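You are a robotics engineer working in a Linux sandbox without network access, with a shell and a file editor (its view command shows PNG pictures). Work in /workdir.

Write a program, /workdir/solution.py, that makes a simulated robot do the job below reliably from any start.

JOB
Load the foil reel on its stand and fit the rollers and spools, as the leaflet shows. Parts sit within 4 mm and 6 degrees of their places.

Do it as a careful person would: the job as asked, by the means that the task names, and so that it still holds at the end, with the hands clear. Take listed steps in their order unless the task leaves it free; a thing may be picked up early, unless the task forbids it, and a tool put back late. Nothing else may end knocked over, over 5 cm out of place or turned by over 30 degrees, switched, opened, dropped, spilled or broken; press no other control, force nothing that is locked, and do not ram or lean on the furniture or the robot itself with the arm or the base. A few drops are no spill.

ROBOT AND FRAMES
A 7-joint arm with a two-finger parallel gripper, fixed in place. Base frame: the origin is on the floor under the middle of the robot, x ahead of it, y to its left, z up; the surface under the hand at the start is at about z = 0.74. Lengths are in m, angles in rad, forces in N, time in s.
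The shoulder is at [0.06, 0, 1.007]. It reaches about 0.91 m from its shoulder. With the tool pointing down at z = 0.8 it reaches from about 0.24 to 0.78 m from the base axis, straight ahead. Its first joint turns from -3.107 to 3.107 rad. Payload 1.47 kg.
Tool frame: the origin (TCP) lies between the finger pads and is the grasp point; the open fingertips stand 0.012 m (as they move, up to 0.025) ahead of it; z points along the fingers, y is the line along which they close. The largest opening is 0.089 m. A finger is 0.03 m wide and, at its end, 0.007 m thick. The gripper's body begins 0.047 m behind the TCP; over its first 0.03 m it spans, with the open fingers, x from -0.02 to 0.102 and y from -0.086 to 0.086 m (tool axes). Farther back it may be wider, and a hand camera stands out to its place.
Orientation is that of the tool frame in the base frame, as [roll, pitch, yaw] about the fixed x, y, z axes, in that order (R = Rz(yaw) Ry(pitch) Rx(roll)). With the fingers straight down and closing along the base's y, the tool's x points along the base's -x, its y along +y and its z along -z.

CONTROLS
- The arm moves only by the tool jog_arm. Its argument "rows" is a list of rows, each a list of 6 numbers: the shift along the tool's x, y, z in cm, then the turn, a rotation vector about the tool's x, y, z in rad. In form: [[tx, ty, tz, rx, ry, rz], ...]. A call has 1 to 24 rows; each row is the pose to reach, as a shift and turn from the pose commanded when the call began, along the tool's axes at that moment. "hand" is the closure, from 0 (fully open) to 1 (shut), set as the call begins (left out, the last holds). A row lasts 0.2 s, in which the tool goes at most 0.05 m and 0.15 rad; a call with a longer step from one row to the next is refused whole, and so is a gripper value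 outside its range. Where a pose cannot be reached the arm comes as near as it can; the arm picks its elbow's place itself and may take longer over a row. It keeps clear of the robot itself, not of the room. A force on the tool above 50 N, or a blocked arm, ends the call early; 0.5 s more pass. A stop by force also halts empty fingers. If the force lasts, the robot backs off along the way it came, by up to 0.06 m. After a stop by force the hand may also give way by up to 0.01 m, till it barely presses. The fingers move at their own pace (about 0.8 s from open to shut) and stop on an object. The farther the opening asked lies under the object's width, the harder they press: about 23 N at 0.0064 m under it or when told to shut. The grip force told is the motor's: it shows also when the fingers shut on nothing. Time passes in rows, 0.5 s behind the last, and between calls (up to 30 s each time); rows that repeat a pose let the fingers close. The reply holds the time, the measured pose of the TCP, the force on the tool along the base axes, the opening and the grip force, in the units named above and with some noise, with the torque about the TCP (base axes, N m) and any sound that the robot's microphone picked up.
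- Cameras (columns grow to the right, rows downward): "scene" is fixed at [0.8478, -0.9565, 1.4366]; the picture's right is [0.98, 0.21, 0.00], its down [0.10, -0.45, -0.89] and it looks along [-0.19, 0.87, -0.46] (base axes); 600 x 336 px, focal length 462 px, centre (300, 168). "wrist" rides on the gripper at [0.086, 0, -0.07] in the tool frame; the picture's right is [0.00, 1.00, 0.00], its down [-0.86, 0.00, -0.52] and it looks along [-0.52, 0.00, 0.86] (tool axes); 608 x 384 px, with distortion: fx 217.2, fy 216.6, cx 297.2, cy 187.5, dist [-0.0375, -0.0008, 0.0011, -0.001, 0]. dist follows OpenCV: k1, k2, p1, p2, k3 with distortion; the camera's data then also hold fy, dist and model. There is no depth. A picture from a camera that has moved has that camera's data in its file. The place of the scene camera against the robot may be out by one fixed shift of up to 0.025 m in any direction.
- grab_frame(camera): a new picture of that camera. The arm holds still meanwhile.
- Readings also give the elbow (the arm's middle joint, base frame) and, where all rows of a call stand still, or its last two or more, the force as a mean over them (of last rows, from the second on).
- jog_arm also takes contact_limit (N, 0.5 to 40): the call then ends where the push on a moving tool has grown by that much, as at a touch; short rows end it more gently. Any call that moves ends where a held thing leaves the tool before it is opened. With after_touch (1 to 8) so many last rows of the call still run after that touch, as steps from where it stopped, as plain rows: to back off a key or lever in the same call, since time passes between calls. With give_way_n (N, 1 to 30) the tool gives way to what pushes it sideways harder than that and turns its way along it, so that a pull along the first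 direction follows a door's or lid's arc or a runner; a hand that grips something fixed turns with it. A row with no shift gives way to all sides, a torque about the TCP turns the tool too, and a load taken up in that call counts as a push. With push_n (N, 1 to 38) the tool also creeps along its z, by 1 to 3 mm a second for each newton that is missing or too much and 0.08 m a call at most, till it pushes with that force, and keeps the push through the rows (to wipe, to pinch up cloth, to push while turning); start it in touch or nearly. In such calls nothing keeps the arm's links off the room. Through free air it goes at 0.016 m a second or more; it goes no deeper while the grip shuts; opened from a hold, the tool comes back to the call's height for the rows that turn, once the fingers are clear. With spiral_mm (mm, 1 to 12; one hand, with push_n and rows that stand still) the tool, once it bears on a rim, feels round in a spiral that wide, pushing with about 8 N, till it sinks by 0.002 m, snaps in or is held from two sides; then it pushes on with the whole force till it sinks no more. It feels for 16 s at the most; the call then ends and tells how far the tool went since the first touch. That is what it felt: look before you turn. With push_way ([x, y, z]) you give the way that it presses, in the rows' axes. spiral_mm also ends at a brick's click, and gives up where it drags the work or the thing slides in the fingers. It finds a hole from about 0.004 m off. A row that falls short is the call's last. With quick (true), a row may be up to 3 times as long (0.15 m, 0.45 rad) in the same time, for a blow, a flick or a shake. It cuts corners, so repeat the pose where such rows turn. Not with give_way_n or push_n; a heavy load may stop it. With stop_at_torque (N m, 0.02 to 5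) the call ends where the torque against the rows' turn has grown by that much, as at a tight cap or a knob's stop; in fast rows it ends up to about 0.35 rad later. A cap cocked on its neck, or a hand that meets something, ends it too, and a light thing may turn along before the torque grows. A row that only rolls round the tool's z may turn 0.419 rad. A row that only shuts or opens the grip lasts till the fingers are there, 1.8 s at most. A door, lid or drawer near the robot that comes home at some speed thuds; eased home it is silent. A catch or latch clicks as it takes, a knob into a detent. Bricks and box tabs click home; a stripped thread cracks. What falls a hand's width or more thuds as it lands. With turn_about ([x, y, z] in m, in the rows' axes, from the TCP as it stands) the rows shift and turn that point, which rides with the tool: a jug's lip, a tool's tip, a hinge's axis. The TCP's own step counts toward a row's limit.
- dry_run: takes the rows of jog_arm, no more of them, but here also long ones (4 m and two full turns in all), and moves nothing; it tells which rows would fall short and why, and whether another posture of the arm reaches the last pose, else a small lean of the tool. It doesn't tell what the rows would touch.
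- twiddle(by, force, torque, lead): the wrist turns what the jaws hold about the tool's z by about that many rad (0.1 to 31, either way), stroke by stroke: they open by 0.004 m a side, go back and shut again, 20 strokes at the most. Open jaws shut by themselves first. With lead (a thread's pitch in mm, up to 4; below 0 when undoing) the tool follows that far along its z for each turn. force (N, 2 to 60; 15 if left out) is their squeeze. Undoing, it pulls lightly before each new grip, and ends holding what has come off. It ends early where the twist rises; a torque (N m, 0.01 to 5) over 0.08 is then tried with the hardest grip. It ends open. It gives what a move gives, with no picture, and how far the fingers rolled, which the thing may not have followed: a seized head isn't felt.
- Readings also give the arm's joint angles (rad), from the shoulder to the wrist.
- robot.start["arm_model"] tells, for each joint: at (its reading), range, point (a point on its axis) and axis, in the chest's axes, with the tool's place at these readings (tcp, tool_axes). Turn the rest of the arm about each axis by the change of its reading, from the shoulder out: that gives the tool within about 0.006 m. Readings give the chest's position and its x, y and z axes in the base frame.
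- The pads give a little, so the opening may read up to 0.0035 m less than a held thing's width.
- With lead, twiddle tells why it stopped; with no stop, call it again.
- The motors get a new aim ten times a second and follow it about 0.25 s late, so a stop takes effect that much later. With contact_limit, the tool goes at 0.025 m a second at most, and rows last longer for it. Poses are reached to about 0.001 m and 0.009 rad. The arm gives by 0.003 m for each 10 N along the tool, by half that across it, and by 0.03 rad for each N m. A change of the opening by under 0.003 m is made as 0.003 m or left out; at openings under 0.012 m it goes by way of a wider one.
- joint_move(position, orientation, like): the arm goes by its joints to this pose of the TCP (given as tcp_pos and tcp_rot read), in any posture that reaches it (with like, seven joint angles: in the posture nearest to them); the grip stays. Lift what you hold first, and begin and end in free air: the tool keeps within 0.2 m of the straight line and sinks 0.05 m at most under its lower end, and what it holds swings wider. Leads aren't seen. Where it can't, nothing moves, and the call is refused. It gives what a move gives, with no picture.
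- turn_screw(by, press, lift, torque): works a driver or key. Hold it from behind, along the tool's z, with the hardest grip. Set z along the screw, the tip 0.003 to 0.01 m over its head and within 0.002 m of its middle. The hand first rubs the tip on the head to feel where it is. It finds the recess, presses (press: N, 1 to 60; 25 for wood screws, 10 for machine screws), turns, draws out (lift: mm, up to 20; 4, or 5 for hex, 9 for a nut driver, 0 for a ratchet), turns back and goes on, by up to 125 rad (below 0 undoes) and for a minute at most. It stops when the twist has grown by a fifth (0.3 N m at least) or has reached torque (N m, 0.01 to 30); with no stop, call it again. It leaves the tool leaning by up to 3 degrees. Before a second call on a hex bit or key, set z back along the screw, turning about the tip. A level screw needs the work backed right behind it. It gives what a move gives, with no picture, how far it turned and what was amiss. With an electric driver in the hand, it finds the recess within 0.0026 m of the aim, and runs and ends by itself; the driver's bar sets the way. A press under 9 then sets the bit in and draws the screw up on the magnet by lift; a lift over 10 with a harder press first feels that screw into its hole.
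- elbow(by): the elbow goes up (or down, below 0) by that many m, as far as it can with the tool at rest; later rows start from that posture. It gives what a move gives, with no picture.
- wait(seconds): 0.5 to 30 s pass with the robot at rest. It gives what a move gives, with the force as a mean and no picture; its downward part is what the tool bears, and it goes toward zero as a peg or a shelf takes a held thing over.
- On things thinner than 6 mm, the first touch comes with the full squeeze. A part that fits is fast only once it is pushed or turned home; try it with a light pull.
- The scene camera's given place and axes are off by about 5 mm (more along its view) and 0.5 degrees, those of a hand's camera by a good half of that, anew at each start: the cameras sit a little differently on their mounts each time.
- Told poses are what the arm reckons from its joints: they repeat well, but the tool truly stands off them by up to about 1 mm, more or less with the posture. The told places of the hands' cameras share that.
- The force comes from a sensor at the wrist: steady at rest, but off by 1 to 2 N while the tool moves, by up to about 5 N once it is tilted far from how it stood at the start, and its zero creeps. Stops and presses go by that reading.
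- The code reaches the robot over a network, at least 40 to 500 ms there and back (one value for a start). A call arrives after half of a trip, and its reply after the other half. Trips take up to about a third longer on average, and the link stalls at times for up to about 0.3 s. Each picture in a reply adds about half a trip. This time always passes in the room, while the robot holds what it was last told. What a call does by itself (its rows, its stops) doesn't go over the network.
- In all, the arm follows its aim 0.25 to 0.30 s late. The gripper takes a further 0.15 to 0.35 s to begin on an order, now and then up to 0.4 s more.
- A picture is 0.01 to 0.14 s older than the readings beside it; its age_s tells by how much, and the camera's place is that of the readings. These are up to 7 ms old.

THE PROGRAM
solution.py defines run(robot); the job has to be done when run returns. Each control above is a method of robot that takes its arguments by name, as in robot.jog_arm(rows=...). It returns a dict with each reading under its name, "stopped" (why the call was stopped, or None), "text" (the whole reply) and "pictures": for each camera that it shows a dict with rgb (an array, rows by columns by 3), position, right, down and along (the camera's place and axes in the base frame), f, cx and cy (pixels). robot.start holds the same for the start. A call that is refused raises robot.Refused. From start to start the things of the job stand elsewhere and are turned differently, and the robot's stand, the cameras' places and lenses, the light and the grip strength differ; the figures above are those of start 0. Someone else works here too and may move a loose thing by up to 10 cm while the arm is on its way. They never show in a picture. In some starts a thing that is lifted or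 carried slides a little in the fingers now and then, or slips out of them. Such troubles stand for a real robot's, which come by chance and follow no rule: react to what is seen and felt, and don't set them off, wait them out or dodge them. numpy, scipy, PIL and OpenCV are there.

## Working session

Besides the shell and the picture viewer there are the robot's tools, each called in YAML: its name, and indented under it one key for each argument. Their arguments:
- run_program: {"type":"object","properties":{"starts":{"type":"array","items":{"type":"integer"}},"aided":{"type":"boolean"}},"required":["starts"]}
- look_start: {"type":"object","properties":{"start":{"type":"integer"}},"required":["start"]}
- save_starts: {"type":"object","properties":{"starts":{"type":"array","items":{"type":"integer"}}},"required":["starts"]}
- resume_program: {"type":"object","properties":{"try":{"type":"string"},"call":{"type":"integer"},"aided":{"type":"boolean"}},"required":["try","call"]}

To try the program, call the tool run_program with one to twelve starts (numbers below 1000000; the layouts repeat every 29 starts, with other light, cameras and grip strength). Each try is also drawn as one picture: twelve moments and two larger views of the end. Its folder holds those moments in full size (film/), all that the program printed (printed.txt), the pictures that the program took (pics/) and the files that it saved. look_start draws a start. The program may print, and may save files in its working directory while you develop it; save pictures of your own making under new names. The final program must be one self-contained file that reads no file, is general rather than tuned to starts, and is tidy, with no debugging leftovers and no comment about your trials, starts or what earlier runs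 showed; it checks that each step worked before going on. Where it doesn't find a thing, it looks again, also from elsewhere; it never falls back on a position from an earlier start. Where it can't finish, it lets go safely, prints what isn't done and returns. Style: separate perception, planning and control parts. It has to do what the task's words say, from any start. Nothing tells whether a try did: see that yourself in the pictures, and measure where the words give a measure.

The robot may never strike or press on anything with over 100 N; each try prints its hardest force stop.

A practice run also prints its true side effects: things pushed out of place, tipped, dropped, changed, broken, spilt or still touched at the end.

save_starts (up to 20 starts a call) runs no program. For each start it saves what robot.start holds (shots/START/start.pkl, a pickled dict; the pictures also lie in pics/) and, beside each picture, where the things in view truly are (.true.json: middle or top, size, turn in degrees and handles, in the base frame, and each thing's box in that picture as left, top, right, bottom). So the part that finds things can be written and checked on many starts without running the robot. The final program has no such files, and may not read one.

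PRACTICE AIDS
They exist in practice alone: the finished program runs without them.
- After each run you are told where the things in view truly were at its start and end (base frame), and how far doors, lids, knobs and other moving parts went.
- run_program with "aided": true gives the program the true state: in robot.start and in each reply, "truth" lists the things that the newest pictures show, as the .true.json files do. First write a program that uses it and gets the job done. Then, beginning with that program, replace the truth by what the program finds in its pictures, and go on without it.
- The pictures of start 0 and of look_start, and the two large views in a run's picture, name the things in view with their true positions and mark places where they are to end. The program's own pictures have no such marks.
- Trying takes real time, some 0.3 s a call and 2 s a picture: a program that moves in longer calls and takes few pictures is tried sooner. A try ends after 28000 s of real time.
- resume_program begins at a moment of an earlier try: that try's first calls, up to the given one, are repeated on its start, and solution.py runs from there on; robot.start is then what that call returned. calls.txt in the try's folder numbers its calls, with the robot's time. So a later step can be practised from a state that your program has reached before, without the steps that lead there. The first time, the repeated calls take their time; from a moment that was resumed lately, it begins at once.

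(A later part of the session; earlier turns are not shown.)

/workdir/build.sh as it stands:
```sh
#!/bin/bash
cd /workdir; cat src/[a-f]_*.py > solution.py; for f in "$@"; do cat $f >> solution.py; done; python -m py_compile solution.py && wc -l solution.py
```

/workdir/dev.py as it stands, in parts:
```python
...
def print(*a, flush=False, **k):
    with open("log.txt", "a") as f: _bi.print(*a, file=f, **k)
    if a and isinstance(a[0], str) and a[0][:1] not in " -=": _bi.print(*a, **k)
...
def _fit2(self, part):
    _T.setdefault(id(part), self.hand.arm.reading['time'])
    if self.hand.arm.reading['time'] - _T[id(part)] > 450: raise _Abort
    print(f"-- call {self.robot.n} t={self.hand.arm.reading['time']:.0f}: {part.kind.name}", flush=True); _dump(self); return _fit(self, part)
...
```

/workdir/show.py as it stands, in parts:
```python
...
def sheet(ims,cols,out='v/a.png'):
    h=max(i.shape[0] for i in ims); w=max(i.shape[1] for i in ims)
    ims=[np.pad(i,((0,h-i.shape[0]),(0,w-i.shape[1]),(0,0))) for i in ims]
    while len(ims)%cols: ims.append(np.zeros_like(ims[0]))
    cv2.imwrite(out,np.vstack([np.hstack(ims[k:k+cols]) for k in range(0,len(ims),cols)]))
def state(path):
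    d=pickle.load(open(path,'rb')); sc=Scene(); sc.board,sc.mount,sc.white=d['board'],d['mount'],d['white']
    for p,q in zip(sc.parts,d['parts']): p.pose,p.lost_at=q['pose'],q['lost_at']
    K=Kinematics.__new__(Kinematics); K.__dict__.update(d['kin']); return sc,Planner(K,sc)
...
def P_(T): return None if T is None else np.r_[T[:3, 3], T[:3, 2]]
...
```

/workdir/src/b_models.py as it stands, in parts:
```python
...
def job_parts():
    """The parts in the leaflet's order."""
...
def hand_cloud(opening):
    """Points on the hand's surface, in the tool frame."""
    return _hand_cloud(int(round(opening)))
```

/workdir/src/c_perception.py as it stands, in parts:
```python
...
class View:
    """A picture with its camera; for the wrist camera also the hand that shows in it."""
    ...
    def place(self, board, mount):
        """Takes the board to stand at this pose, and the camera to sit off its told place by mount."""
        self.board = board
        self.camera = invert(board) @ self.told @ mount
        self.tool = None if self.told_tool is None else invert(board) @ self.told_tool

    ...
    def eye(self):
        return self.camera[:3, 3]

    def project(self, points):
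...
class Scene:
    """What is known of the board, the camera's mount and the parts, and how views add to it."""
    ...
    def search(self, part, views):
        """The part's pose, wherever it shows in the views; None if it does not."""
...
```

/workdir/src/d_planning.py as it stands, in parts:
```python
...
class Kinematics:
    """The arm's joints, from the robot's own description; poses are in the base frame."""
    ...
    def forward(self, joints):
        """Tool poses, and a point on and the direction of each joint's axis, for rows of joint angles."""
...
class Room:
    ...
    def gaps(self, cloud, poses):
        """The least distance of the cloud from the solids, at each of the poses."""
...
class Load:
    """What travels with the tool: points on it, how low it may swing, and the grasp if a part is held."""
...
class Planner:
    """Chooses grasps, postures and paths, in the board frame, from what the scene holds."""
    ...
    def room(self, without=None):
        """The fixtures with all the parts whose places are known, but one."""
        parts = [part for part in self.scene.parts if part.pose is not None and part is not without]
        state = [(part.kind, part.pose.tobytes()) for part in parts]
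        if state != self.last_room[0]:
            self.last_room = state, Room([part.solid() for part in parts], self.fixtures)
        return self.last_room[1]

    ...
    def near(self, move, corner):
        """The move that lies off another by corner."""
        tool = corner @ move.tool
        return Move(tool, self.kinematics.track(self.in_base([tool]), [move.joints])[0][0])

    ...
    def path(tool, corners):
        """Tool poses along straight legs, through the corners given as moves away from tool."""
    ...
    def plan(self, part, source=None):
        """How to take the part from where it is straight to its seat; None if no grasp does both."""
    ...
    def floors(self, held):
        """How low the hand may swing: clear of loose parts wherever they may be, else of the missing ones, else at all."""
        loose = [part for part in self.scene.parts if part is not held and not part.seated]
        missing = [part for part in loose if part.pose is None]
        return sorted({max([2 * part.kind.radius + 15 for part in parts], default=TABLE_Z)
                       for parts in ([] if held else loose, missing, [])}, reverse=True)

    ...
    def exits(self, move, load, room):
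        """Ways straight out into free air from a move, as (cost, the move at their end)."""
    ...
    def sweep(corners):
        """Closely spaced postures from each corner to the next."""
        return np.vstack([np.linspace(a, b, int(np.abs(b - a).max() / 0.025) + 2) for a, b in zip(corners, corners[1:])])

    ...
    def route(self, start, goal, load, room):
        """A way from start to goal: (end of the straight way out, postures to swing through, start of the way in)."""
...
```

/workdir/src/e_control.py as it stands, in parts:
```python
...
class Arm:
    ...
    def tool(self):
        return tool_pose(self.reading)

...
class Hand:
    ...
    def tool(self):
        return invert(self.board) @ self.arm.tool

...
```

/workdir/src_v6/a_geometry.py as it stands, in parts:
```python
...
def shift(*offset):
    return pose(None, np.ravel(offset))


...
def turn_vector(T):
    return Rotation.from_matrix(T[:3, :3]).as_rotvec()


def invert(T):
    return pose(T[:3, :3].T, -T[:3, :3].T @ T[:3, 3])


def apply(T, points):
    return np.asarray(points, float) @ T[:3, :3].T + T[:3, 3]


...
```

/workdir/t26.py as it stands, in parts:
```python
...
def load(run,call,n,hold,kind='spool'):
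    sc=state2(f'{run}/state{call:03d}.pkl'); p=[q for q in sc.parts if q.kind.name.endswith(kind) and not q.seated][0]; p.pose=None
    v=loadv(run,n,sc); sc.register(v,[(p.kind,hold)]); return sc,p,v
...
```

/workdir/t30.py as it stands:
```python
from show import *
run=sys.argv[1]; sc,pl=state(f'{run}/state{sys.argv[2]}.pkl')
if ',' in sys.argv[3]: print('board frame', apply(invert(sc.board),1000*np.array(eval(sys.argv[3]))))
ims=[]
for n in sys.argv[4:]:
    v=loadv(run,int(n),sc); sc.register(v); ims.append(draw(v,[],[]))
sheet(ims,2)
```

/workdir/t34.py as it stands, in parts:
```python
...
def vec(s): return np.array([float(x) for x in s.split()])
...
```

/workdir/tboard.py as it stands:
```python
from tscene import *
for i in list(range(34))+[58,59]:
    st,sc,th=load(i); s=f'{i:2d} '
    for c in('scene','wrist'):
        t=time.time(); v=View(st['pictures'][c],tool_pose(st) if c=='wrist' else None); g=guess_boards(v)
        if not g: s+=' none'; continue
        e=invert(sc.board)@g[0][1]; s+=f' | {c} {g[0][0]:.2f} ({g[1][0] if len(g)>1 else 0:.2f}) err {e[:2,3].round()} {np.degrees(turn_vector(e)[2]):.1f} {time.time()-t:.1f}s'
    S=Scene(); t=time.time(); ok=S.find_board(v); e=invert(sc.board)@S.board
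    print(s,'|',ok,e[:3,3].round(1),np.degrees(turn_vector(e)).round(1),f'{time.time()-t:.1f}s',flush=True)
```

```bash
cd /workdir && export OMP_NUM_THREADS=1 OPENBLAS_NUM_THREADS=1; python tboard.py > o1.txt; grep -c True o1.txt; wc -l o1.txt; grep -v True o1.txt | cut -c1-200; python - <<'E'
import re
for l in open('/workdir/o1.txt'):
    m=re.search(r'scene ([\d.]+) \((.*?)\) err \[(.*?)\] ([-\d.]+)',l); e=[abs(float(x)) for x in m[3].split()]
    if max(e)>40 or abs(float(m[4]))>5: print(l[:150])
E
./build.sh dev.py drop.py
```

```text
36
36 o1.txt
 2  | scene 1.66 (0.02) err [-45.  24.] 1.8 0.8s | wrist 1.30 (0.21) err [  1. -10.] -1.4 0.7s | True [-2.  -6.5  0.9] [-0.2 -0.2  0. ] 1.0s

 3  | scene 1.66 (-0.01) err [-58.  19.] 0.8 0.7s | wrist 1.88 (-0.12) err [6. 0.] -1.0 0.8s | True [ 4.5  4.7 -2.9] [ 0.  -0.1  0. ] 1.0s

 9  | scene 1.68 (-0.22) err [-45.  -3.] 0.8 0.7s | wrist 2.16 (0.27) err [-1. -5.] 0.8 0.7s | True [-0.3 -1.3 -1.2] [-0.3 -0.3 -0. ] 0.9s

10  | scene 1.68 (-0.09) err [-55.  19.] 0.2 0.7s | wrist 1.94 (0.05) err [ 3. -3.] 0.8 0.5s | True [ 1.9  2.  -3.8] [-0.1 -0.1  0.3] 0.8s

12  | scene 1.56 (-0.03) err [-64.  42.] -0.4 0.7s | wrist 1.76 (0.30) err [-0. -1.] 1.4 0.7s | True [ 2.6  0.2 -0.7] [-0.1 -0.2  0.1] 0.8s

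16  | scene 1.61 (-0.03) err [-45.  20.] 1.8 0.7s | wrist 1.63 (0.40) err [-10.   5.] 0.2 0.7s | True [ 0.2 -0.7  1.8] [-0.   0.2 -0.3] 1.0s

18  | scene 1.97 (-0.06) err [-46.   7.] 0.8 0.7s | wrist 2.21 (0.03) err [-3. -0.] -0.4 0.7s | True [ 0.8  0.5 -4.7] [-0.1 -0.1  0.1] 0.9s

24  | scene 1.48 (0.03) err [-69.  50.] 0.8 0.7s | wrist 1.27 (0.28) err [2. 4.] -0.4 0.5s | True [-1.6  2.1 -0.7] [0.1 0.1 0.1] 0.7s

26  | scene 1.01 (0.61) err [-45.  23.] -0.4 0.7s | wrist 1.53 (0.94) err [5. 1.] 0.2 0.7s | True [ 0.5 -0.1 -0.9] [-0.1  0.1 -0.1] 1.0s

29  | scene 1.56 (-0.19) err [-42.  18.] 1.8 0.7s | wrist 1.71 (0.06) err [-2.  5.] 0.2 0.5s | True [ 3.1 -0.6  3.9] [-0.1 -0.  -0.3] 0.8s

31  | scene 1.72 (0.97) err [53.  5.] -0.4 0.7s | wrist 1.80 (0.28) err [  3. -12.] 0.2 0.7s | True [ 0.1 -1.2 -7.5] [-0.2  0.1 -0. ] 1.0s

33  | scene 1.68 (-0.09) err [-41.   9.] 0.8 0.7s | wrist 2.05 (0.09) err [6. 1.] 0.2 0.8s | True [-0.3  4.6 -0.3] [ 0.2 -0.1 -0.1] 1.0s

58  | scene 1.66 (-0.03) err [-73.  23.] 0.8 0.7s | wrist 1.88 (0.17) err [-3. -0.] 1.2 0.7s | True [-2.5  1.3 -1.2] [ 0.1  0.1 -0.1] 1.0s

59  | scene 1.35 (-0.05) err [-78.  19.] 0.8 0.7s | wrist 1.80 (-0.16) err [ 1. -2.] 0.8 0.7s | True [ 2.1  0.8 -4.5] [-0.2  0.2 -0.3] 1.0s

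2386 solution.py
```

```bash
cd /workdir && sed -i 's/> 450: raise _Abort/> 900: raise _Abort/' dev.py && ./build.sh dev.py drop.py
```

```text
2386 solution.py
```

run_program:
  starts: [189,190,191,192,193,194,195,196]

```text
start 189: the program ran to its end; ended at 1166 s after 556 calls; force stops 0; side effects: none; picture: runs/029_start189/film.png
truly, at the start (base frame, m): cork brake disc middle [0.341, 0.364, 0.782], turned 45.0 degrees; core cone middle [0.442, 0.506, 0.806], turned 100.0 degrees; core cone middle [0.732, -0.004, 0.806], turned 170.0 degrees; narrow foil reel middle [0.348, 0.596, 0.812], turned 45.0 degrees; brass collar middle [0.654, 0.053, 0.771], turned 45.0 degrees; lock pin middle [0.831, 0.111, 0.761], turned 155.0 degrees; guide roller middle [0.273, 0.499, 0.763], turned -135.0 degrees; edge spool middle [0.651, 0.11, 0.767], turned 111.0 degrees; guide roller middle [0.227, 0.453, 0.763], turned -135.0 degrees; edge spool middle [0.672, 0.206, 0.767], turned -62.0 degrees; reel stand middle [0.537, 0.325, 0.816], turned -45.0 degrees; reel parts board middle [0.544, 0.304, 0.759], turned -45.0 degrees
truly, at the end (base frame, m): cork brake disc middle [0.524, 0.439, 0.846], turned 45.0 degrees; core cone middle [0.552, 0.411, 0.847], turned 45.0 degrees; core cone middle [0.607, 0.356, 0.846], turned 56.0 degrees; narrow foil reel middle [0.579, 0.383, 0.846], turned -135.0 degrees; brass collar middle [0.638, 0.324, 0.847], turned 45.0 degrees; lock pin middle [0.647, 0.315, 0.857], turned -176.0 degrees; guide roller middle [0.516, 0.32, 0.792], turned 45.0 degrees; edge spool middle [0.414, 0.301, 0.779], turned -151.0 degrees; guide roller middle [0.484, 0.288, 0.792], turned -135.0 degrees; edge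 spool middle [0.497, 0.218, 0.779], turned 11.0 degrees; reel stand middle [0.538, 0.325, 0.816], turned -45.0 degrees; reel parts board middle [0.544, 0.304, 0.759], turned -45.0 degrees; reel stand leaflet middle [0.913, 0.365, 0.873], turned -39.0 degrees
cork brake disc: it slipped out of the fingers.
foil reel: it slipped out of the fingers.
lock pin: it slipped out of the fingers.
guide roller: it slipped out of the fingers.
edge spool: it slipped out of the fingers.
edge spool: it slipped out of the fingers.
All parts are in their places.

start 190: the program ran to its end; ended at 1132 s after 507 calls; force stops 0; side effects: none; picture: runs/029_start190/film.png
truly, at the start (base frame, m): cork brake disc middle [0.341, 0.293, 0.782], turned 45.0 degrees; core cone middle [0.442, 0.435, 0.806], turned 101.0 degrees; core cone middle [0.732, -0.075, 0.806], turned 169.0 degrees; narrow foil reel middle [0.348, 0.525, 0.812], turned 45.0 degrees; brass collar middle [0.654, -0.018, 0.771], turned 45.0 degrees; lock pin middle [0.717, 0.16, 0.761], turned 108.0 degrees; guide roller middle [0.273, 0.428, 0.763], turned -135.0 degrees; edge spool middle [0.811, 0.129, 0.767], turned 139.0 degrees; guide roller middle [0.227, 0.382, 0.763], turned -135.0 degrees
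truly, at the end (base frame, m): cork brake disc middle [0.522, 0.369, 0.847], turned 45.0 degrees; core cone middle [0.551, 0.34, 0.846], turned 45.0 degrees; core cone middle [0.606, 0.286, 0.846], turned 41.0 degrees; narrow foil reel middle [0.578, 0.313, 0.845], turned -127.0 degrees; brass collar middle [0.637, 0.254, 0.847], turned 45.0 degrees; lock pin middle [0.646, 0.245, 0.857], turned -179.0 degrees; guide roller middle [0.515, 0.248, 0.792], turned 45.0 degrees; edge spool middle [0.414, 0.23, 0.779], turned 61.0 degrees; guide roller middle [0.483, 0.216, 0.792], turned 45.0 degrees; edge spool middle [0.496, 0.147, 0.779], turned -73.0 degrees; reel stand middle [0.537, 0.255, 0.816], turned -45.0 degrees; reel parts board middle [0.544, 0.234, 0.759], turned -45.0 degrees; reel stand leaflet middle [0.866, 0.349, 0.873], turned -45.0 degrees
cork brake disc: it slipped out of the fingers.
core cone: it slipped out of the fingers.
brass collar: it slipped out of the fingers.
guide roller: it slipped out of the fingers.
guide roller: it slipped out of the fingers.
edge spool: it slipped out of the fingers.
All parts are in their places.

start 191: the program ran to its end; ended at 1777 s after 689 calls; force stops 0; side effects: none; picture: runs/029_start191/film.png
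truly, at the start (base frame, m): cork brake disc middle [0.27, 0.364, 0.782], turned 45.0 degrees; core cone middle [0.371, 0.506, 0.806], turned 100.0 degrees; core cone middle [0.661, -0.004, 0.806], turned 170.0 degrees; narrow foil reel middle [0.278, 0.596, 0.812], turned 45.0 degrees; brass collar middle [0.583, 0.053, 0.771], turned 45.0 degrees; lock pin middle [0.686, 0.092, 0.761], turned -15.0 degrees; guide roller middle [0.202, 0.499, 0.763], turned -135.0 degrees; edge spool middle [0.745, 0.151, 0.767], turned 90.0 degrees; guide roller middle [0.156, 0.453, 0.763], turned -135.0 degrees; edge spool middle [0.791, 0.037, 0.767], turned -16.0 degrees; reel stand middle [0.467, 0.325, 0.816], turned -45.0 degrees; reel parts board middle [0.474, 0.304, 0.759], turned -45.0 degrees
truly, at the end (base frame, m): cork brake disc middle [0.452, 0.439, 0.847], turned 45.0 degrees; core cone middle [0.48, 0.411, 0.846], turned -135.0 degrees; core cone middle [0.535, 0.356, 0.847], turned -135.0 degrees; narrow foil reel middle [0.508, 0.383, 0.846], turned -129.0 degrees; brass collar middle [0.566, 0.325, 0.847], turned 45.0 degrees; lock pin middle [0.576, 0.316, 0.857], turned -134.0 degrees; guide roller middle [0.444, 0.32, 0.792], turned 45.0 degrees; edge spool middle [0.426, 0.218, 0.779], turned 128.0 degrees; guide roller middle [0.413, 0.288, 0.792], turned -135.0 degrees; edge spool middle [0.343, 0.301, 0.779], turned -5.0 degrees; reel stand middle [0.467, 0.325, 0.816], turned -45.0 degrees; reel parts board middle [0.474, 0.304, 0.759], turned -45.0 degrees; reel stand leaflet middle [0.824, 0.379, 0.873], turned -42.0 degrees
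cork brake disc: it slipped out of the fingers.
core cone: it slipped out of the fingers.
foil reel: it does not keep still in the hand.
core cone: it slipped out of the fingers.
brass collar: it slipped out of the fingers.
guide roller: it slipped out of the fingers.
edge spool: it slipped out of the fingers.
edge spool: it slipped out of the fingers.
All parts are in their places.

start 192: the program ran to its end; ended at 1144 s after 546 calls; force stops 0; side effects: none; picture: runs/029_start192/film.png
truly, at the start (base frame, m): cork brake disc middle [0.235, 0.328, 0.782], turned 45.0 degrees; core cone middle [0.336, 0.47, 0.806], turned 100.0 degrees; core cone middle [0.626, -0.039, 0.806], turned 170.0 degrees; narrow foil reel middle [0.242, 0.56, 0.812], turned 45.0 degrees; brass collar middle [0.548, 0.018, 0.771], turned 45.0 degrees; lock pin middle [0.722, 0.2, 0.761], turned -28.0 degrees; guide roller middle [0.167, 0.464, 0.763], turned -135.0 degrees; edge spool middle [0.625, 0.198, 0.767], turned 117.0 degrees; guide roller middle [0.121, 0.418, 0.763], turned -135.0 degrees; edge spool middle [0.852, 0.039, 0.755], turned 94.0 degrees; reel stand middle [0.431, 0.29, 0.816], turned -45.0 degrees; reel parts board middle [0.438, 0.269, 0.759], turned -45.0 degrees; reel stand leaflet middle [0.787, 0.368, 0.873], turned -36.0 degrees
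truly, at the end (base frame, m): cork brake disc middle [0.417, 0.404, 0.846], turned 45.0 degrees; core cone middle [0.445, 0.375, 0.846], turned 45.0 degrees; core cone middle [0.5, 0.321, 0.847], turned -136.0 degrees; narrow foil reel middle [0.472, 0.348, 0.845], turned 45.0 degrees; brass collar middle [0.531, 0.29, 0.847], turned 45.0 degrees; lock pin middle [0.54, 0.28, 0.857], turned 31.0 degrees; guide roller middle [0.409, 0.284, 0.792], turned 45.0 degrees; edge spool middle [0.39, 0.183, 0.779], turned 46.0 degrees; guide roller middle [0.378, 0.252, 0.792], turned -135.0 degrees; edge spool middle [0.308, 0.266, 0.779], turned 154.0 degrees; reel stand middle [0.431, 0.29, 0.816], turned -45.0 degrees; reel parts board middle [0.438, 0.269, 0.759], turned -45.0 degrees; reel stand leaflet middle [0.787, 0.368, 0.873], turned -36.0 degrees
cork brake disc: it slipped out of the fingers.
core cone: it slipped out of the fingers.
brass collar: it slipped out of the fingers.
lock pin: it slipped out of the fingers.
edge spool: it slipped out of the fingers.
All parts are in their places.

start 193: the program ran to its end; ended at 1748 s after 751 calls; force stops 0; side effects: none; picture: runs/029_start193/film.png
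truly, at the start (base frame, m): cork brake disc middle [0.306, 0.399, 0.782], turned 45.0 degrees; core cone middle [0.406, 0.541, 0.806], turned 99.0 degrees; core cone middle [0.697, 0.032, 0.806], turned 171.0 degrees; narrow foil reel middle [0.313, 0.631, 0.812], turned 45.0 degrees; brass collar middle [0.619, 0.088, 0.771], turned 45.0 degrees; lock pin middle [0.656, 0.184, 0.761], turned 176.0 degrees; guide roller middle [0.237, 0.534, 0.763], turned -135.0 degrees; edge spool middle [0.848, 0.135, 0.767], turned -82.0 degrees; guide roller middle [0.191, 0.488, 0.763], turned -135.0 degrees; edge spool middle [0.582, 0.189, 0.767], turned 56.0 degrees
truly, at the end (base frame, m): cork brake disc middle [0.487, 0.475, 0.847], turned 45.0 degrees; core cone middle [0.516, 0.446, 0.846], turned 45.0 degrees; core cone middle [0.57, 0.391, 0.847], turned -135.0 degrees; narrow foil reel middle [0.543, 0.419, 0.846], turned -135.0 degrees; brass collar middle [0.602, 0.36, 0.847], turned 45.0 degrees; lock pin middle [0.611, 0.351, 0.857], turned 38.0 degrees; guide roller middle [0.479, 0.355, 0.792], turned -135.0 degrees; edge spool middle [0.378, 0.336, 0.779], turned 137.0 degrees; guide roller middle [0.449, 0.323, 0.792], turned -135.0 degrees; edge spool middle [0.461, 0.253, 0.779], turned 73.0 degrees; reel stand middle [0.502, 0.361, 0.816], turned -45.0 degrees; reel parts board middle [0.509, 0.34, 0.759], turned -45.0 degrees; reel stand leaflet middle [0.908, 0.42, 0.873], turned -55.0 degrees
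cork brake disc: it slipped out of the fingers.
core cone: it slipped out of the fingers.
foil reel: it slipped out of the fingers.
core cone: it slipped out of the fingers.
lock pin: it slipped out of the fingers.
guide roller: it slipped out of the fingers.
edge spool: it slipped out of the fingers.
edge spool: it lies badly in the hand.
edge spool: it slipped out of the fingers.
All parts are in their places.

start 194: the program ran to its end; ended at 590 s after 242 calls; force stops 0; side effects: none; picture: runs/029_start194/film.png
truly, at the start (base frame, m): cork brake disc middle [0.27, 0.364, 0.782], turned 45.0 degrees; core cone middle [0.371, 0.506, 0.806], turned 101.0 degrees; core cone middle [0.661, -0.004, 0.806], turned 169.0 degrees; narrow foil reel middle [0.278, 0.596, 0.812], turned 45.0 degrees; brass collar middle [0.583, 0.053, 0.771], turned 45.0 degrees; lock pin middle [0.62, 0.173, 0.761], turned 63.0 degrees; guide roller middle [0.202, 0.499, 0.763], turned -135.0 degrees; edge spool middle [0.806, -0.036, 0.752], turned -138.0 degrees; guide roller middle [0.156, 0.453, 0.763], turned -135.0 degrees; edge spool middle [0.665, 0.194, 0.767], turned -177.0 degrees
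truly, at the end (base frame, m): cork brake disc middle [0.454, 0.437, 0.847], turned -135.0 degrees; core cone middle [0.671, 0.275, 0.797], turned -116.0 degrees; core cone middle [0.661, -0.005, 0.806], turned -144.0 degrees; narrow foil reel middle [0.278, 0.596, 0.812], turned 45.0 degrees; brass collar middle [0.583, 0.053, 0.771], turned 45.0 degrees; lock pin middle [0.619, 0.171, 0.761], turned 63.0 degrees; guide roller middle [0.202, 0.499, 0.763], turned -135.0 degrees; edge spool middle [0.806, -0.036, 0.752], turned -138.0 degrees; guide roller middle [0.156, 0.453, 0.763], turned -135.0 degrees; edge spool middle [0.665, 0.194, 0.767], turned -177.0 degrees; reel stand middle [0.467, 0.325, 0.816], turned -45.0 degrees; reel parts board middle [0.474, 0.304, 0.759], turned -45.0 degrees; reel stand leaflet middle [0.851, 0.363, 0.873], turned -38.0 degrees
cork brake disc: it slipped out of the fingers.
core cone: it slipped out of the fingers.
core cone: it slipped out of the fingers.
core cone: there is no free way there.
core cone: there is no free way there.
core cone: there is no free way there.
core cone: there is no free way there.
core cone: there is no free way there.
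core cone: there is no free way there.
core cone: there is no free way there.
Stopped: the core cone could not be fitted.
Not done: core cone, foil reel, core cone, brass collar, lock pin, guide roller, guide roller, edge spool, edge spool.

start 195: the program ran to its end; ended at 1251 s after 504 calls; force stops 0; side effects: reel cone on the floor; picture: runs/029_start195/film.png
truly, at the start (base frame, m): cork brake disc middle [0.412, 0.364, 0.782], turned 45.0 degrees; core cone middle [0.512, 0.506, 0.806], turned 101.0 degrees; core cone middle [0.803, -0.004, 0.806], turned 169.0 degrees; narrow foil reel middle [0.419, 0.596, 0.812], turned 45.0 degrees; brass collar middle [0.725, 0.053, 0.771], turned 45.0 degrees; lock pin middle [0.853, 0.129, 0.761], turned -121.0 degrees; guide roller middle [0.343, 0.499, 0.763], turned -135.0 degrees; edge spool middle [0.701, 0.165, 0.767], turned -159.0 degrees; guide roller middle [0.297, 0.453, 0.763], turned -135.0 degrees; edge spool middle [0.75, 0.135, 0.767], turned -28.0 degrees; reel stand middle [0.608, 0.325, 0.816], turned -45.0 degrees; reel parts board middle [0.615, 0.304, 0.759], turned -45.0 degrees
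truly, at the end (base frame, m): cork brake disc middle [0.595, 0.437, 0.847], turned -134.0 degrees; core cone middle [0.802, -0.004, 0.806], turned -146.0 degrees; narrow foil reel middle [0.419, 0.596, 0.812], turned 45.0 degrees; brass collar middle [0.725, 0.053, 0.771], turned 45.0 degrees; lock pin middle [0.852, 0.127, 0.761], turned -121.0 degrees; guide roller middle [0.343, 0.499, 0.763], turned -135.0 degrees; edge spool middle [0.701, 0.165, 0.767], turned -159.0 degrees; guide roller middle [0.297, 0.453, 0.763], turned -135.0 degrees; edge spool middle [0.75, 0.135, 0.767], turned -28.0 degrees; reel parts board middle [0.615, 0.304, 0.759], turned -45.0 degrees; reel stand middle [0.608, 0.325, 0.816], turned -45.0 degrees; reel stand leaflet middle [1.0, 0.416, 0.873], turned -53.0 degrees
cork brake disc: it slipped out of the fingers.
core cone: it slipped out of the fingers.
core cone: it was not found.
core cone: it was not found.
core cone: it was not found.
core cone: it was not found.
core cone: it was not found.
core cone: it was not found.
core cone: it was not found.
core cone: it was not found.
DEV ABORT

start 196: the program ran to its end; ended at 1447 s after 574 calls; force stops 0; side effects: none; picture: runs/029_start196/film.png
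truly, at the start (base frame, m): cork brake disc middle [0.27, 0.364, 0.782], turned 45.0 degrees; core cone middle [0.371, 0.506, 0.806], turned 99.0 degrees; core cone middle [0.661, -0.004, 0.806], turned 171.0 degrees; narrow foil reel middle [0.278, 0.596, 0.812], turned 45.0 degrees; brass collar middle [0.583, 0.053, 0.771], turned 45.0 degrees; lock pin middle [0.687, 0.105, 0.761], turned -63.0 degrees; guide roller middle [0.202, 0.499, 0.763], turned -135.0 degrees; edge spool middle [0.706, 0.267, 0.767], turned -32.0 degrees; guide roller middle [0.156, 0.453, 0.763], turned -135.0 degrees; edge spool middle [0.727, -0.055, 0.767], turned -74.0 degrees; reel stand middle [0.467, 0.325, 0.816], turned -45.0 degrees; reel parts board middle [0.474, 0.304, 0.759], turned -45.0 degrees
truly, at the end (base frame, m): core cone middle [0.48, 0.41, 0.847], turned 45.0 degrees; core cone middle [0.66, -0.005, 0.806], turned -140.0 degrees; narrow foil reel middle [0.636, 0.511, 0.788], turned -140.0 degrees; brass collar middle [0.583, 0.053, 0.771], turned 45.0 degrees; lock pin middle [0.687, 0.105, 0.761], turned -63.0 degrees; guide roller middle [0.202, 0.499, 0.763], turned -135.0 degrees; edge spool middle [0.706, 0.267, 0.767], turned -32.0 degrees; guide roller middle [0.156, 0.453, 0.763], turned -135.0 degrees; edge spool middle [0.727, -0.055, 0.767], turned -74.0 degrees; reel stand leaflet middle [0.869, 0.423, 0.873], turned -59.0 degrees
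cork brake disc: it slipped out of the fingers.
core cone: it slipped out of the fingers.
foil reel: it slipped out of the fingers.
foil reel: it is not where it seemed to be.
foil reel: it is not where it seemed to be.
foil reel: it is not where it seemed to be.
DEV ABORT
```

```bash
cd /workdir && f(){ grep -v "^    \(register\|trace\|opening\|settle\|insert\|fit_held\|swing\|check edge\|check guide\|check cork\|check lock\)" $1; }; f runs/029_start194/log.txt | sed -n '/FORCED DROP core/,$p' | cut -c1-190 | head -48; echo ======; f runs/029_start196/log.txt | sed -n '/FORCED DROP foil/,$p' | cut -c1-150 | head -40; grep FORCED runs/029_start195/log.txt
```

```text
    FORCED DROP core cone [-197.15  -26.9   173.01    0.45    0.78   -0.43]
core cone: it slipped out of the fingers.
-- call 148 t=359: core cone
  view 23 t=361
  view 24 t=365
    check foil reel at=[-345.45   67.46   60.68    1.      0.     -0.  ] d=[-0.63 -0.31  0.25] agree=0.73
    search core cone at=[-183.32   19.01   36.5     0.      0.     -1.  ] t=1.35
  view 25 t=372
  view 26 t=380
    check foil reel at=[-345.48   67.6    60.17    1.     -0.     -0.  ] d=[-0.67 -0.17 -0.26] agree=0.77
    check core cone at=[-183.41   19.01   36.58    0.     -0.     -1.  ] d=[ 0.02 -0.03  0.08] agree=0.73
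== core cone 0.6s NONE
== core cone 22.7s G1.1 w36.0 [ 0.    0.   43.26  0.    0.    1.  ] take z[ 0. -0. -1.] x[ 0.79 -0.61  0.  ] c0.0 leave z[-0.64  0.64 -0.44] x[-0.31  0.31  0.9 ] c0.6
  view 27 t=413
    check core cone at=[-183.17   19.02   36.39   -0.      0.     -1.  ] d=[ 0.24  0.   -0.19] agree=0.7
    check core cone at=[-183.3    19.03   36.49    0.      0.     -1.  ] d=[-0.14  0.02  0.09] agree=0.71
    gripped opening=35.8 force=[0.3 0.3 0.1] q=[ 0.98  0.39  0.    1.95 -0.    0.8   2.42]
  view 28 t=448
    held d=[-2.38  0.5  -0.45 -0.49 -3.37  0.  ] agree=0.7 t=0.1
  view 29 t=451
    held d=[ 0.12  0.28 -0.11  0.01  0.2  -0.  ] agree=0.71 t=0.12
    STOP stopped in row 13: the force on the tool changed by as much as was ask [0.4, -0.4, 0.0]
-- call 189 t=464: core cone
  view 30 t=477
  view 31 t=483
    check core cone at=[159.94 119.46  44.45  -0.63   0.65  -0.43] d=[-0.04  0.09  0.05] agree=0.69
== core cone 1.0s G1.8 w74.6 [13.97  0.   17.19 -0.87  0.   -0.5 ] take z[ 0.85 -0.26 -0.46] x[ 0.23 -0.6   0.76] c1.5 leave z[-0.5  -0.   -0.87] x[-0.87  0.    0.5 ] c0.4
    route found=False floor=135.0 t=0.46
    route found=False floor=-12.0 t=0.34
core cone: there is no free way there.
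-- call 197 t=486: core cone
  view 32 t=494
  view 33 t=500
    check core cone at=[159.85 119.45  44.34  -0.63   0.65  -0.43] d=[-0.02  0.11 -0.06] agree=0.69
== core cone 1.0s G1.8 w74.6 [13.97  0.   17.19 -0.87  0.   -0.5 ] take z[ 0.85 -0.26 -0.46] x[ 0.23 -0.6   0.76] c3.0 leave z[-0.5  -0.   -0.87] x[-0.87  0.    0.5 ] c0.4
    route found=False floor=135.0 t=0.37
    route found=False floor=-12.0 t=0.41
core cone: there is no free way there.
-- call 204 t=503: core cone
  view 34 t=510
  view 35 t=516
    check core cone at=[159.85 119.4   44.46  -0.63   0.65  -0.43] d=[-0.06  0.14  0.06] agree=0.69
== core cone 1.1s G1.8 w74.6 [13.97  0.   17.19 -0.87  0.   -0.5 ] take z[ 0.85 -0.26 -0.46] x[ 0.23 -0.6   0.76] c4.5 leave z[-0.5  -0.   -0.87] x[-0.87  0.    0.5 ] c0.4
    route found=False floor=135.0 t=0.44
    route found=False floor=-12.0 t=0.36
core cone: there is no free way there.
-- call 211 t=519: core cone
  view 36 t=526
======
    FORCED DROP foil reel [-112.85  182.1   203.37    0.98   -0.17   -0.07]
foil reel: it slipped out of the fingers.
-- call 221 t=554: foil reel
  view 31 t=561
  view 32 t=565
    search foil reel at=None t=2.46
  view 33 t=570
  view 34 t=573
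    search foil reel at=None t=0.61
  view 35 t=580
  view 36 t=584
    search foil reel at=None t=3.75
  view 37 t=595
  view 38 t=600
    check core cone at=[350.18 -87.23  53.94  -1.     0.02  -0.  ] d=[-0.3  -2.15 -0.21] agree=0.74
    check brass collar at=[254.44 -99.66  19.24   1.    -0.    -0.02] d=[-0.46  0.1   0.42] agree=0.66
    search foil reel at=None t=4.53
  view 39 t=613
  view 40 t=617
    search foil reel at=None t=1.98
  view 41 t=626
  view 42 t=630
    search foil reel at=[494.03  17.85  56.44  -0.42   0.    -0.91] t=4.36
  view 43 t=640
  view 44 t=645
    check core cone at=[350.5  -87.36  53.58  -1.     0.02  -0.  ] d=[ 0.02 -2.28 -0.57] agree=0.73
    check foil reel at=None d=None agree=0.07
    search foil reel at=None t=2.26
  view 45 t=652
  view 46 t=657
    check core cone at=[350.49 -87.27  54.15  -1.     0.01  -0.  ] d=[ 0.01 -2.19 -0.  ] agree=0.78
    search foil reel at=None t=4.38
  view 47 t=666
  view 48 t=670
    check core cone at=[350.26 -87.34  53.98  -1.     0.02  -0.  ] d=[-0.23 -2.26 -0.17] agree=0.73
    check brass collar at=[254.34 -99.73  19.4    1.    -0.02  -0.02] d=[-0.56  0.03  0.58] agree=0.73
    search foil reel at=None t=5.95
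  view 49 t=681
  view 50 t=685
    search foil reel at=None t=0.05
    FORCED DROP cork brake disc [-188.57 -104.34   56.88    1.     -0.01   -0.  ]
    FORCED DROP core cone [ -44.42 -193.99  151.44    0.97    0.15   -0.17]
```

```bash
cd /workdir && export OMP_NUM_THREADS=1 OPENBLAS_NUM_THREADS=1; python t30.py runs/029_start196 221 0.636,0.511,0.788 31 32 33 34; python - <<'E'
import cv2
im=cv2.imread('/workdir/v/a.png'); cv2.imwrite('/workdir/v/a.png',cv2.resize(im,None,fx=.75,fy=.75,interpolation=cv2.INTER_AREA))
E
cat > t37.py <<'E'
from show import *
sc,pl=state('runs/029_start194/state197.pkl'); part=sc.parts[1]
g,take,leave=pl.plan(part); m=pl.near(take,shift(-42*take.tool[:3,2])); room=pl.room()
print(P_(m.tool),m.joints, room.gaps(hand_cloud(take.gape),[m.tool]))
t=time.time(); ex=pl.exits(m,Load(hand_cloud(take.gape),-12),room); print(len(ex),time.time()-t)
for c,e in ex[:5]: print(c,P_(e.tool),e.joints)
E
python t37.py
```

```text
board frame [-32.06 261.05  37.09]
[106.38 142.99  61.05   0.85  -0.26  -0.46] [ 0.83  1.39  0.    0.55 -1.    1.68  2.58] [9.08]
0 0.27221226692199707
```

View /workdir/v/a.png

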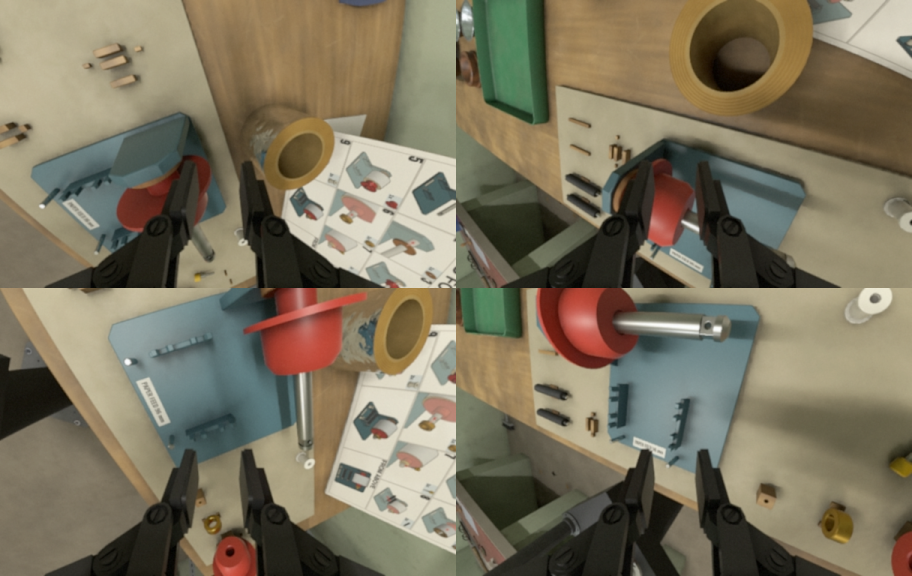

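```bash
cd /workdir && export OMP_NUM_THREADS=1 OPENBLAS_NUM_THREADS=1; cat > t38.py <<'E'
from t34 import *
for run in sorted(glob.glob(sys.argv[1])):
    if not os.path.exists(run+'/log.txt'): continue
    L=open(run+'/log.txt').read().split('\n')
    for i,l in enumerate(L):
        if 'slipped out' not in l: continue
        j=max([k for k in range(i) if 'gripped' in L[k]],default=None)
        if j is None or any('FORCED' in m for m in L[j:i]): continue
        name=l.split(':')[0]; at=[vec(re.search(r'at=\[(.*?)\]',m)[1]) for m in L[j-4:j] if 'check '+name+' at=[' in m]
        call=[int(m.split()[2]) for m in L[i:] if m.startswith('-- call')][:1]
        if not call or not os.path.exists(f'{run}/state{call[0]:03d}.pkl'): continue
        d=pickle.load(open(f'{run}/state{call[0]:03d}.pkl','rb')); ps=job_parts()
        lost=[q['lost_at'][:2].round() for p,q in zip(ps,d['parts']) if q['pose'] is None and p.kind.name==name]
        print(run[5:],name.split()[-1],at[-1][:3].round() if at else None,'->',lost,'legs',sum('trace' in m for m in L[j:i]),'views',sum('view' in m for m in L[j:i]),'ins',sum('insert' in m for m in L[j:i]),[m.split('zmax')[1] for m in L[j:i] if 'zmax' in m][-1:])
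E
python t38.py 'runs/0[12]*' | sed 's/array//g'
```

```text
016_start60 cone [-216.   70.   54.] -> [([-102.,  177.])] legs 0 views 0 ins 0 []
017_start60 cone [-216.   70.   54.] -> [([127.,  81.])] legs 0 views 0 ins 0 []
017_start62 disc [-186. -102.   30.] -> [([-59.,  10.])] legs 0 views 0 ins 0 []
018_start87 spool [363.  10.  15.] -> [([264.,   9.])] legs 1 views 0 ins 0 [' 864.0']
019_start111 spool [475.  25.  -0.] -> [([263.,  21.])] legs 1 views 0 ins 0 [' 55.0']
019_start111 spool [152. 126.  15.] -> [([ 81., -76.])] legs 2 views 0 ins 0 [' 92.0']
020_start122 reel [-345.   67.   60.] -> [([-263.,  161.])] legs 1 views 0 ins 0 [' 267.0']
020_start122 roller [-330.  -55.   11.] -> [([-260.,  -53.])] legs 1 views 0 ins 0 [' 106.0']
020_start122 spool [305.  31.  15.] -> [([149.,   2.])] legs 2 views 0 ins 0 [' 111.0']
020_start129 pin [164. -20.   9.] -> [([79.,  7.])] legs 4 views 0 ins 0 [' 112.0']
020_start129 pin [ 63. -37.  19.] -> [([100.,  -2.])] legs 3 views 0 ins 0 [' 81.0']
020_start129 pin [160. -21.   9.] -> [([102.,  53.])] legs 4 views 0 ins 0 [' 164.0']
020_start129 spool [216.  35.  15.] -> [([ 88., -93.])] legs 1 views 0 ins 0 [' 86.0']
020_start138 cone [-211.   65.   59.] -> [([126.,  25.])] legs 3 views 0 ins 0 [' 164.0']
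020_start138 cone [294.  30.  44.] -> [([152.,  72.])] legs 3 views 0 ins 0 [' 105.0']
025_start150 reel [-344.   67.   59.] -> [([-330.,   54.])] legs 0 views 0 ins 0 []
025_start160 roller [-330.  -55.   11.] -> [([-331.,  -55.])] legs 0 views 0 ins 0 []
025_start162 spool [413.  35.  14.] -> [([159.,  -7.])] legs 1 views 0 ins 0 [' 98.0']
025_start164 cone [-215.   70.   54.] -> [([-145.,   92.])] legs 1 views 0 ins 0 [' 210.0']
027_start169 reel [-345.   67.   60.] -> [([-406.,   66.])] legs 0 views 0 ins 0 []
027_start169 cone [351. -87.  54.] -> [([352., -88.])] legs 0 views 0 ins 0 []
027_start169 collar [ 255. -100.   18.] -> [([95., 80.])] legs 1 views 1 ins 0 [' 112.0']
027_start169 collar [242.   0.   8.] -> [([151.,  49.])] legs 2 views 0 ins 0 [' 91.0']
027_start169 roller [-330. -120.   11.] -> [([-191.,  -61.])] legs 1 views 0 ins 0 [' 93.0']
027_start173 reel [-346.   67.   61.] -> [([-287.,  123.])] legs 1 views 0 ins 0 [' 250.0']
027_start173 spool [283.  49.  15.] -> [([123.,  -4.])] legs 1 views 0 ins 0 [' 106.0']
027_start173 spool [282. 146.  16.] -> [([207.,  54.])] legs 1 views 0 ins 0 [' 89.0']
027_start178 reel [-345.   68.   60.] -> [([-182.,  134.])] legs 1 views 0 ins 0 [' 263.0']
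028_start180 roller [-330.  -55.   11.] -> [([-330.,  -54.])] legs 0 views 0 ins 0 []
028_start188 roller [-330.  -54.   11.] -> [([-219.,   -9.])] legs 1 views 0 ins 0 [' 91.0']
028_start188 roller [-138.  -14.   36.] -> [([-139.,  -13.])] legs 0 views 0 ins 0 []
029_start191 cone [350. -87.  53.] -> [([351., -87.])] legs 0 views 0 ins 0 []
029_start193 spool [180.  -0.  12.] -> [([100., -93.])] legs 3 views 0 ins 0 [' 80.0']
029_start194 cone [-215.   70.   54.] -> [([-165.,   14.])] legs 1 views 0 ins 0 [' 194.0']
```

```bash
cd /workdir && export OMP_NUM_THREADS=1 OPENBLAS_NUM_THREADS=1; cat > t39.py <<'E'
from show import *
import collections
D=collections.defaultdict(list)
for i in range(29):
    st,sc,th=load(i); Bi=invert(sc.board); yaw=np.degrees(turn_vector(sc.board)[2])
    for t in th:
        if any(k in t['name'] for k in ('cork','cone','foil','collar','pin','roller','spool','board')) or t['name']=='reel stand': continue
        D[t['name']].append((i,apply(Bi,1000*np.array(t['centre'])).round(),round(t['yaw']-yaw),np.round(1000*np.array(t.get('size',0)))))
    D['foot'].append((i,apply(Bi,[0,0,0]).round(),0,0))
for k,v in D.items():
    P=np.array([x[1] for x in v]); print(k,len(v),P.min(0),P.max(0),min(x[2] for x in v),max(x[2] for x in v),v[0][3])
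ims=[]
for i in (0,5,11,17,22,26):
    st,sc,th=load(i); v=View(st['pictures']['scene']); v.place(sc.board,np.eye(4)); im=st['pictures']['scene']['rgb'][:,:,::-1].copy()
    for y in (-200,-250,250,350,450):
        for x in range(-600,601,100):
            u=v.project(np.array([x,y,-12.])); cv2.circle(im,(int(u[0]),int(u[1])),1,(0,255,0) if x else (0,0,255),-1)
    u=v.project(np.array([0,100.,0])).astype(int); ims.append(cv2.resize(im[max(u[1]-90,0):u[1]+110,max(u[0]-140,0):u[0]+140],None,fx=1.4,fy=1.4))
sheet(ims,3)
E
python t39.py
```

```text
foot 29 [-270. -651. -752.] [ -70. -500. -752.] 0 0 0
```

View /workdir/v/a.png

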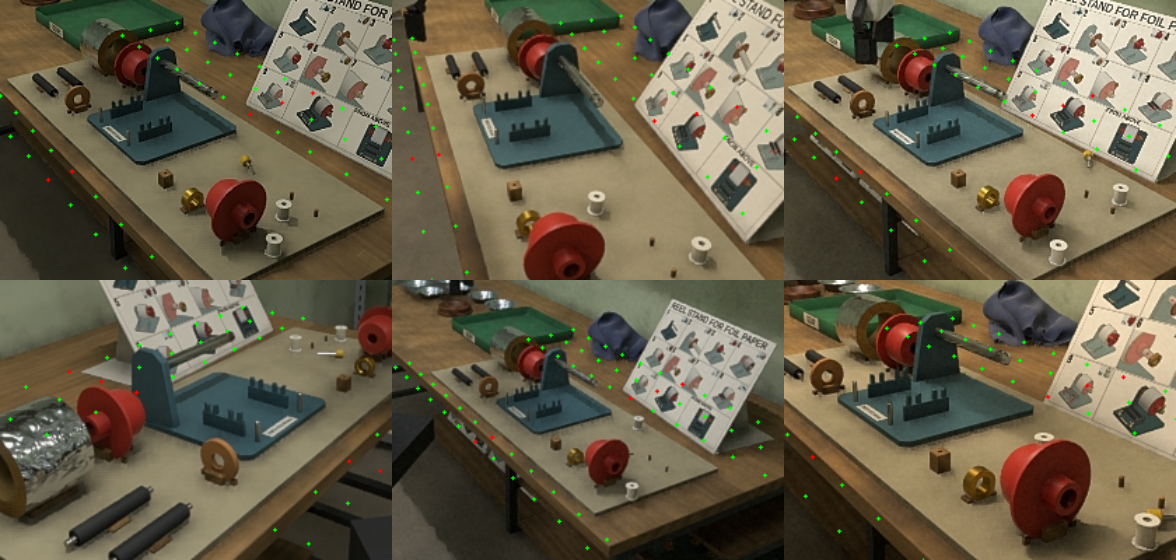

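```bash
cd /workdir && export OMP_NUM_THREADS=1 OPENBLAS_NUM_THREADS=1; cat > t40.py <<'E'
# carry routes of the nominal plans: height and lateral extent of the part's middle
from show import *
import glob
res={}
for i in map(int,sys.argv[1].split(',')):
    st,ts,th=load(i); sc=Scene(); sc.board=ts.board; sc.parts=ts.parts; P=Planner(Kinematics(st),sc); s=f'L{i:2d}'
    for k,p in enumerate(sc.parts):
        if k in eval(sys.argv[2]) and p.pose is not None:
            t=time.time(); r=P.plan(p); tp=time.time()-t
            if r is None: s+=f' | {k} NONE'
            else:
                g,take,leave=r; p.pose=None; cloud=np.vstack([hand_cloud(max(g.width,19)),apply(g.hold,p.kind.cloud)])
                a,b=P.near(take,take.carry[-1]),P.near(leave,p.lead_in[-1]); t=time.time()
                ro=next(filter(None,(P.route(a,b,Load(cloud,f,g),P.room()) for f in P.floors(p))),None)
                if ro is None: s+=f' | {k} noroute'
                else:
                    C=(invert(sc.board)@P.kinematics.forward(P.sweep(ro[1]))[0]@g.hold)[:,:3,3]
                    s+=f' | {k} y{C[:,1].min():.0f}..{C[:,1].max():.0f} z{C[:,2].max():.0f} {tp:.0f}+{time.time()-t:.0f}s'
        p.pose=p.seat
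    print(s,flush=True)
E
(python t40.py 0,2,4,6,8,10,12,14 '(0,1,2,3,6)' > o1.txt & python t40.py 15,17,19,21,22,24,26,28 '(0,1,2,3,6)' > o2.txt; wait); cat o1.txt o2.txt
```

```text
L 0 | 0 y-102..80 z119 2+1s | 1 y80..221 z192 1+1s | 2 y57..200 z213 1+1s | 3 y-85..70 z95 1+1s | 6 y-91..-31 z86 1+0s
L 2 | 0 y-102..11 z107 1+1s | 1 y135..177 z158 1+1s | 2 y57..136 z223 1+1s | 3 y-85..90 z95 1+1s | 6 y-62..-19 z110 1+1s
L 4 | 0 y-102..10 z104 1+1s | 1 y70..165 z188 1+1s | 2 y57..173 z231 1+1s | 3 y-85..90 z95 1+1s | 6 y-60..-10 z115 1+1s
L 6 | 0 y-102..80 z110 1+1s | 1 y70..146 z196 1+1s | 2 y102..214 z194 1+1s | 3 y-85..80 z95 1+1s | 6 y-71..-24 z86 1+1s
L 8 | 0 y-136..-32 z98 1+1s | 1 y70..123 z202 1+1s | 2 y67..193 z207 1+1s | 3 y-85..70 z95 1+1s | 6 y-170..-10 z94 1+1s
L10 | 0 y-130..3 z98 1+1s | 1 y67..204 z176 1+1s | 2 y-187..67 z146 1+1s | 3 y-85..80 z105 1+1s | 6 y-69..-17 z115 1+1s
L12 | 0 y-136..-32 z98 1+1s | 1 y70..174 z243 1+1s | 2 y-197..83 z162 1+1s | 3 y-85..80 z105 1+1s | 6 y-170..-10 z94 1+1s
L14 | 0 y-102..80 z110 1+1s | 1 y70..103 z207 1+1s | 2 y67..185 z208 1+1s | 3 y-85..80 z95 1+1s | 6 y-54..-1 z110 1+0s
L15 | 0 y-136..-32 z98 2+1s | 1 y-9..81 z178 1+1s | 2 y67..168 z203 1+1s | 3 y-85..70 z95 1+1s | 6 y-170..-10 z94 1+1s
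L17 | 0 y-102..-29 z106 1+1s | 1 y70..116 z212 1+1s | 2 y-22..187 z205 0+1s | 3 y-85..70 z95 1+1s | 6 y-54..-20 z110 1+1s
L19 | 0 y-156..3 z114 1+1s | 1 y70..102 z202 1+1s | 2 y67..178 z208 0+1s | 3 y-85..70 z95 1+1s | 6 y-54..-15 z87 1+1s
L21 | 0 y-102..3 z105 2+1s | 1 y-140..1 z174 1+1s | 2 y57..118 z250 1+1s | 3 y-85..90 z95 1+1s | 6 y-109..-27 z110 1+1s
L22 | 0 y-146..-32 z105 1+1s | 1 y70..101 z200 1+1s | 2 y67..176 z214 0+1s | 3 y-85..70 z95 1+0s | 6 y-54..-15 z90 1+0s
L24 | 0 y-102..4 z103 1+1s | 1 y-9..27 z158 1+1s | 2 y67..199 z205 1+1s | 3 y-85..80 z95 1+1s | 6 y-101..-9 z94 1+0s
L26 | 0 y-47..-15 z109 1+1s | 1 y125..170 z158 1+1s | 2 y-148..101 z181 1+1s | 3 y-85..100 z95 1+1s | 6 y-70..-5 z110 1+0s
L28 | 0 y-156..3 z114 1+1s | 1 y70..102 z202 1+1s | 2 y102..207 z194 0+1s | 3 y-85..70 z95 1+1s | 6 y-54..-14 z87 1+1s
```

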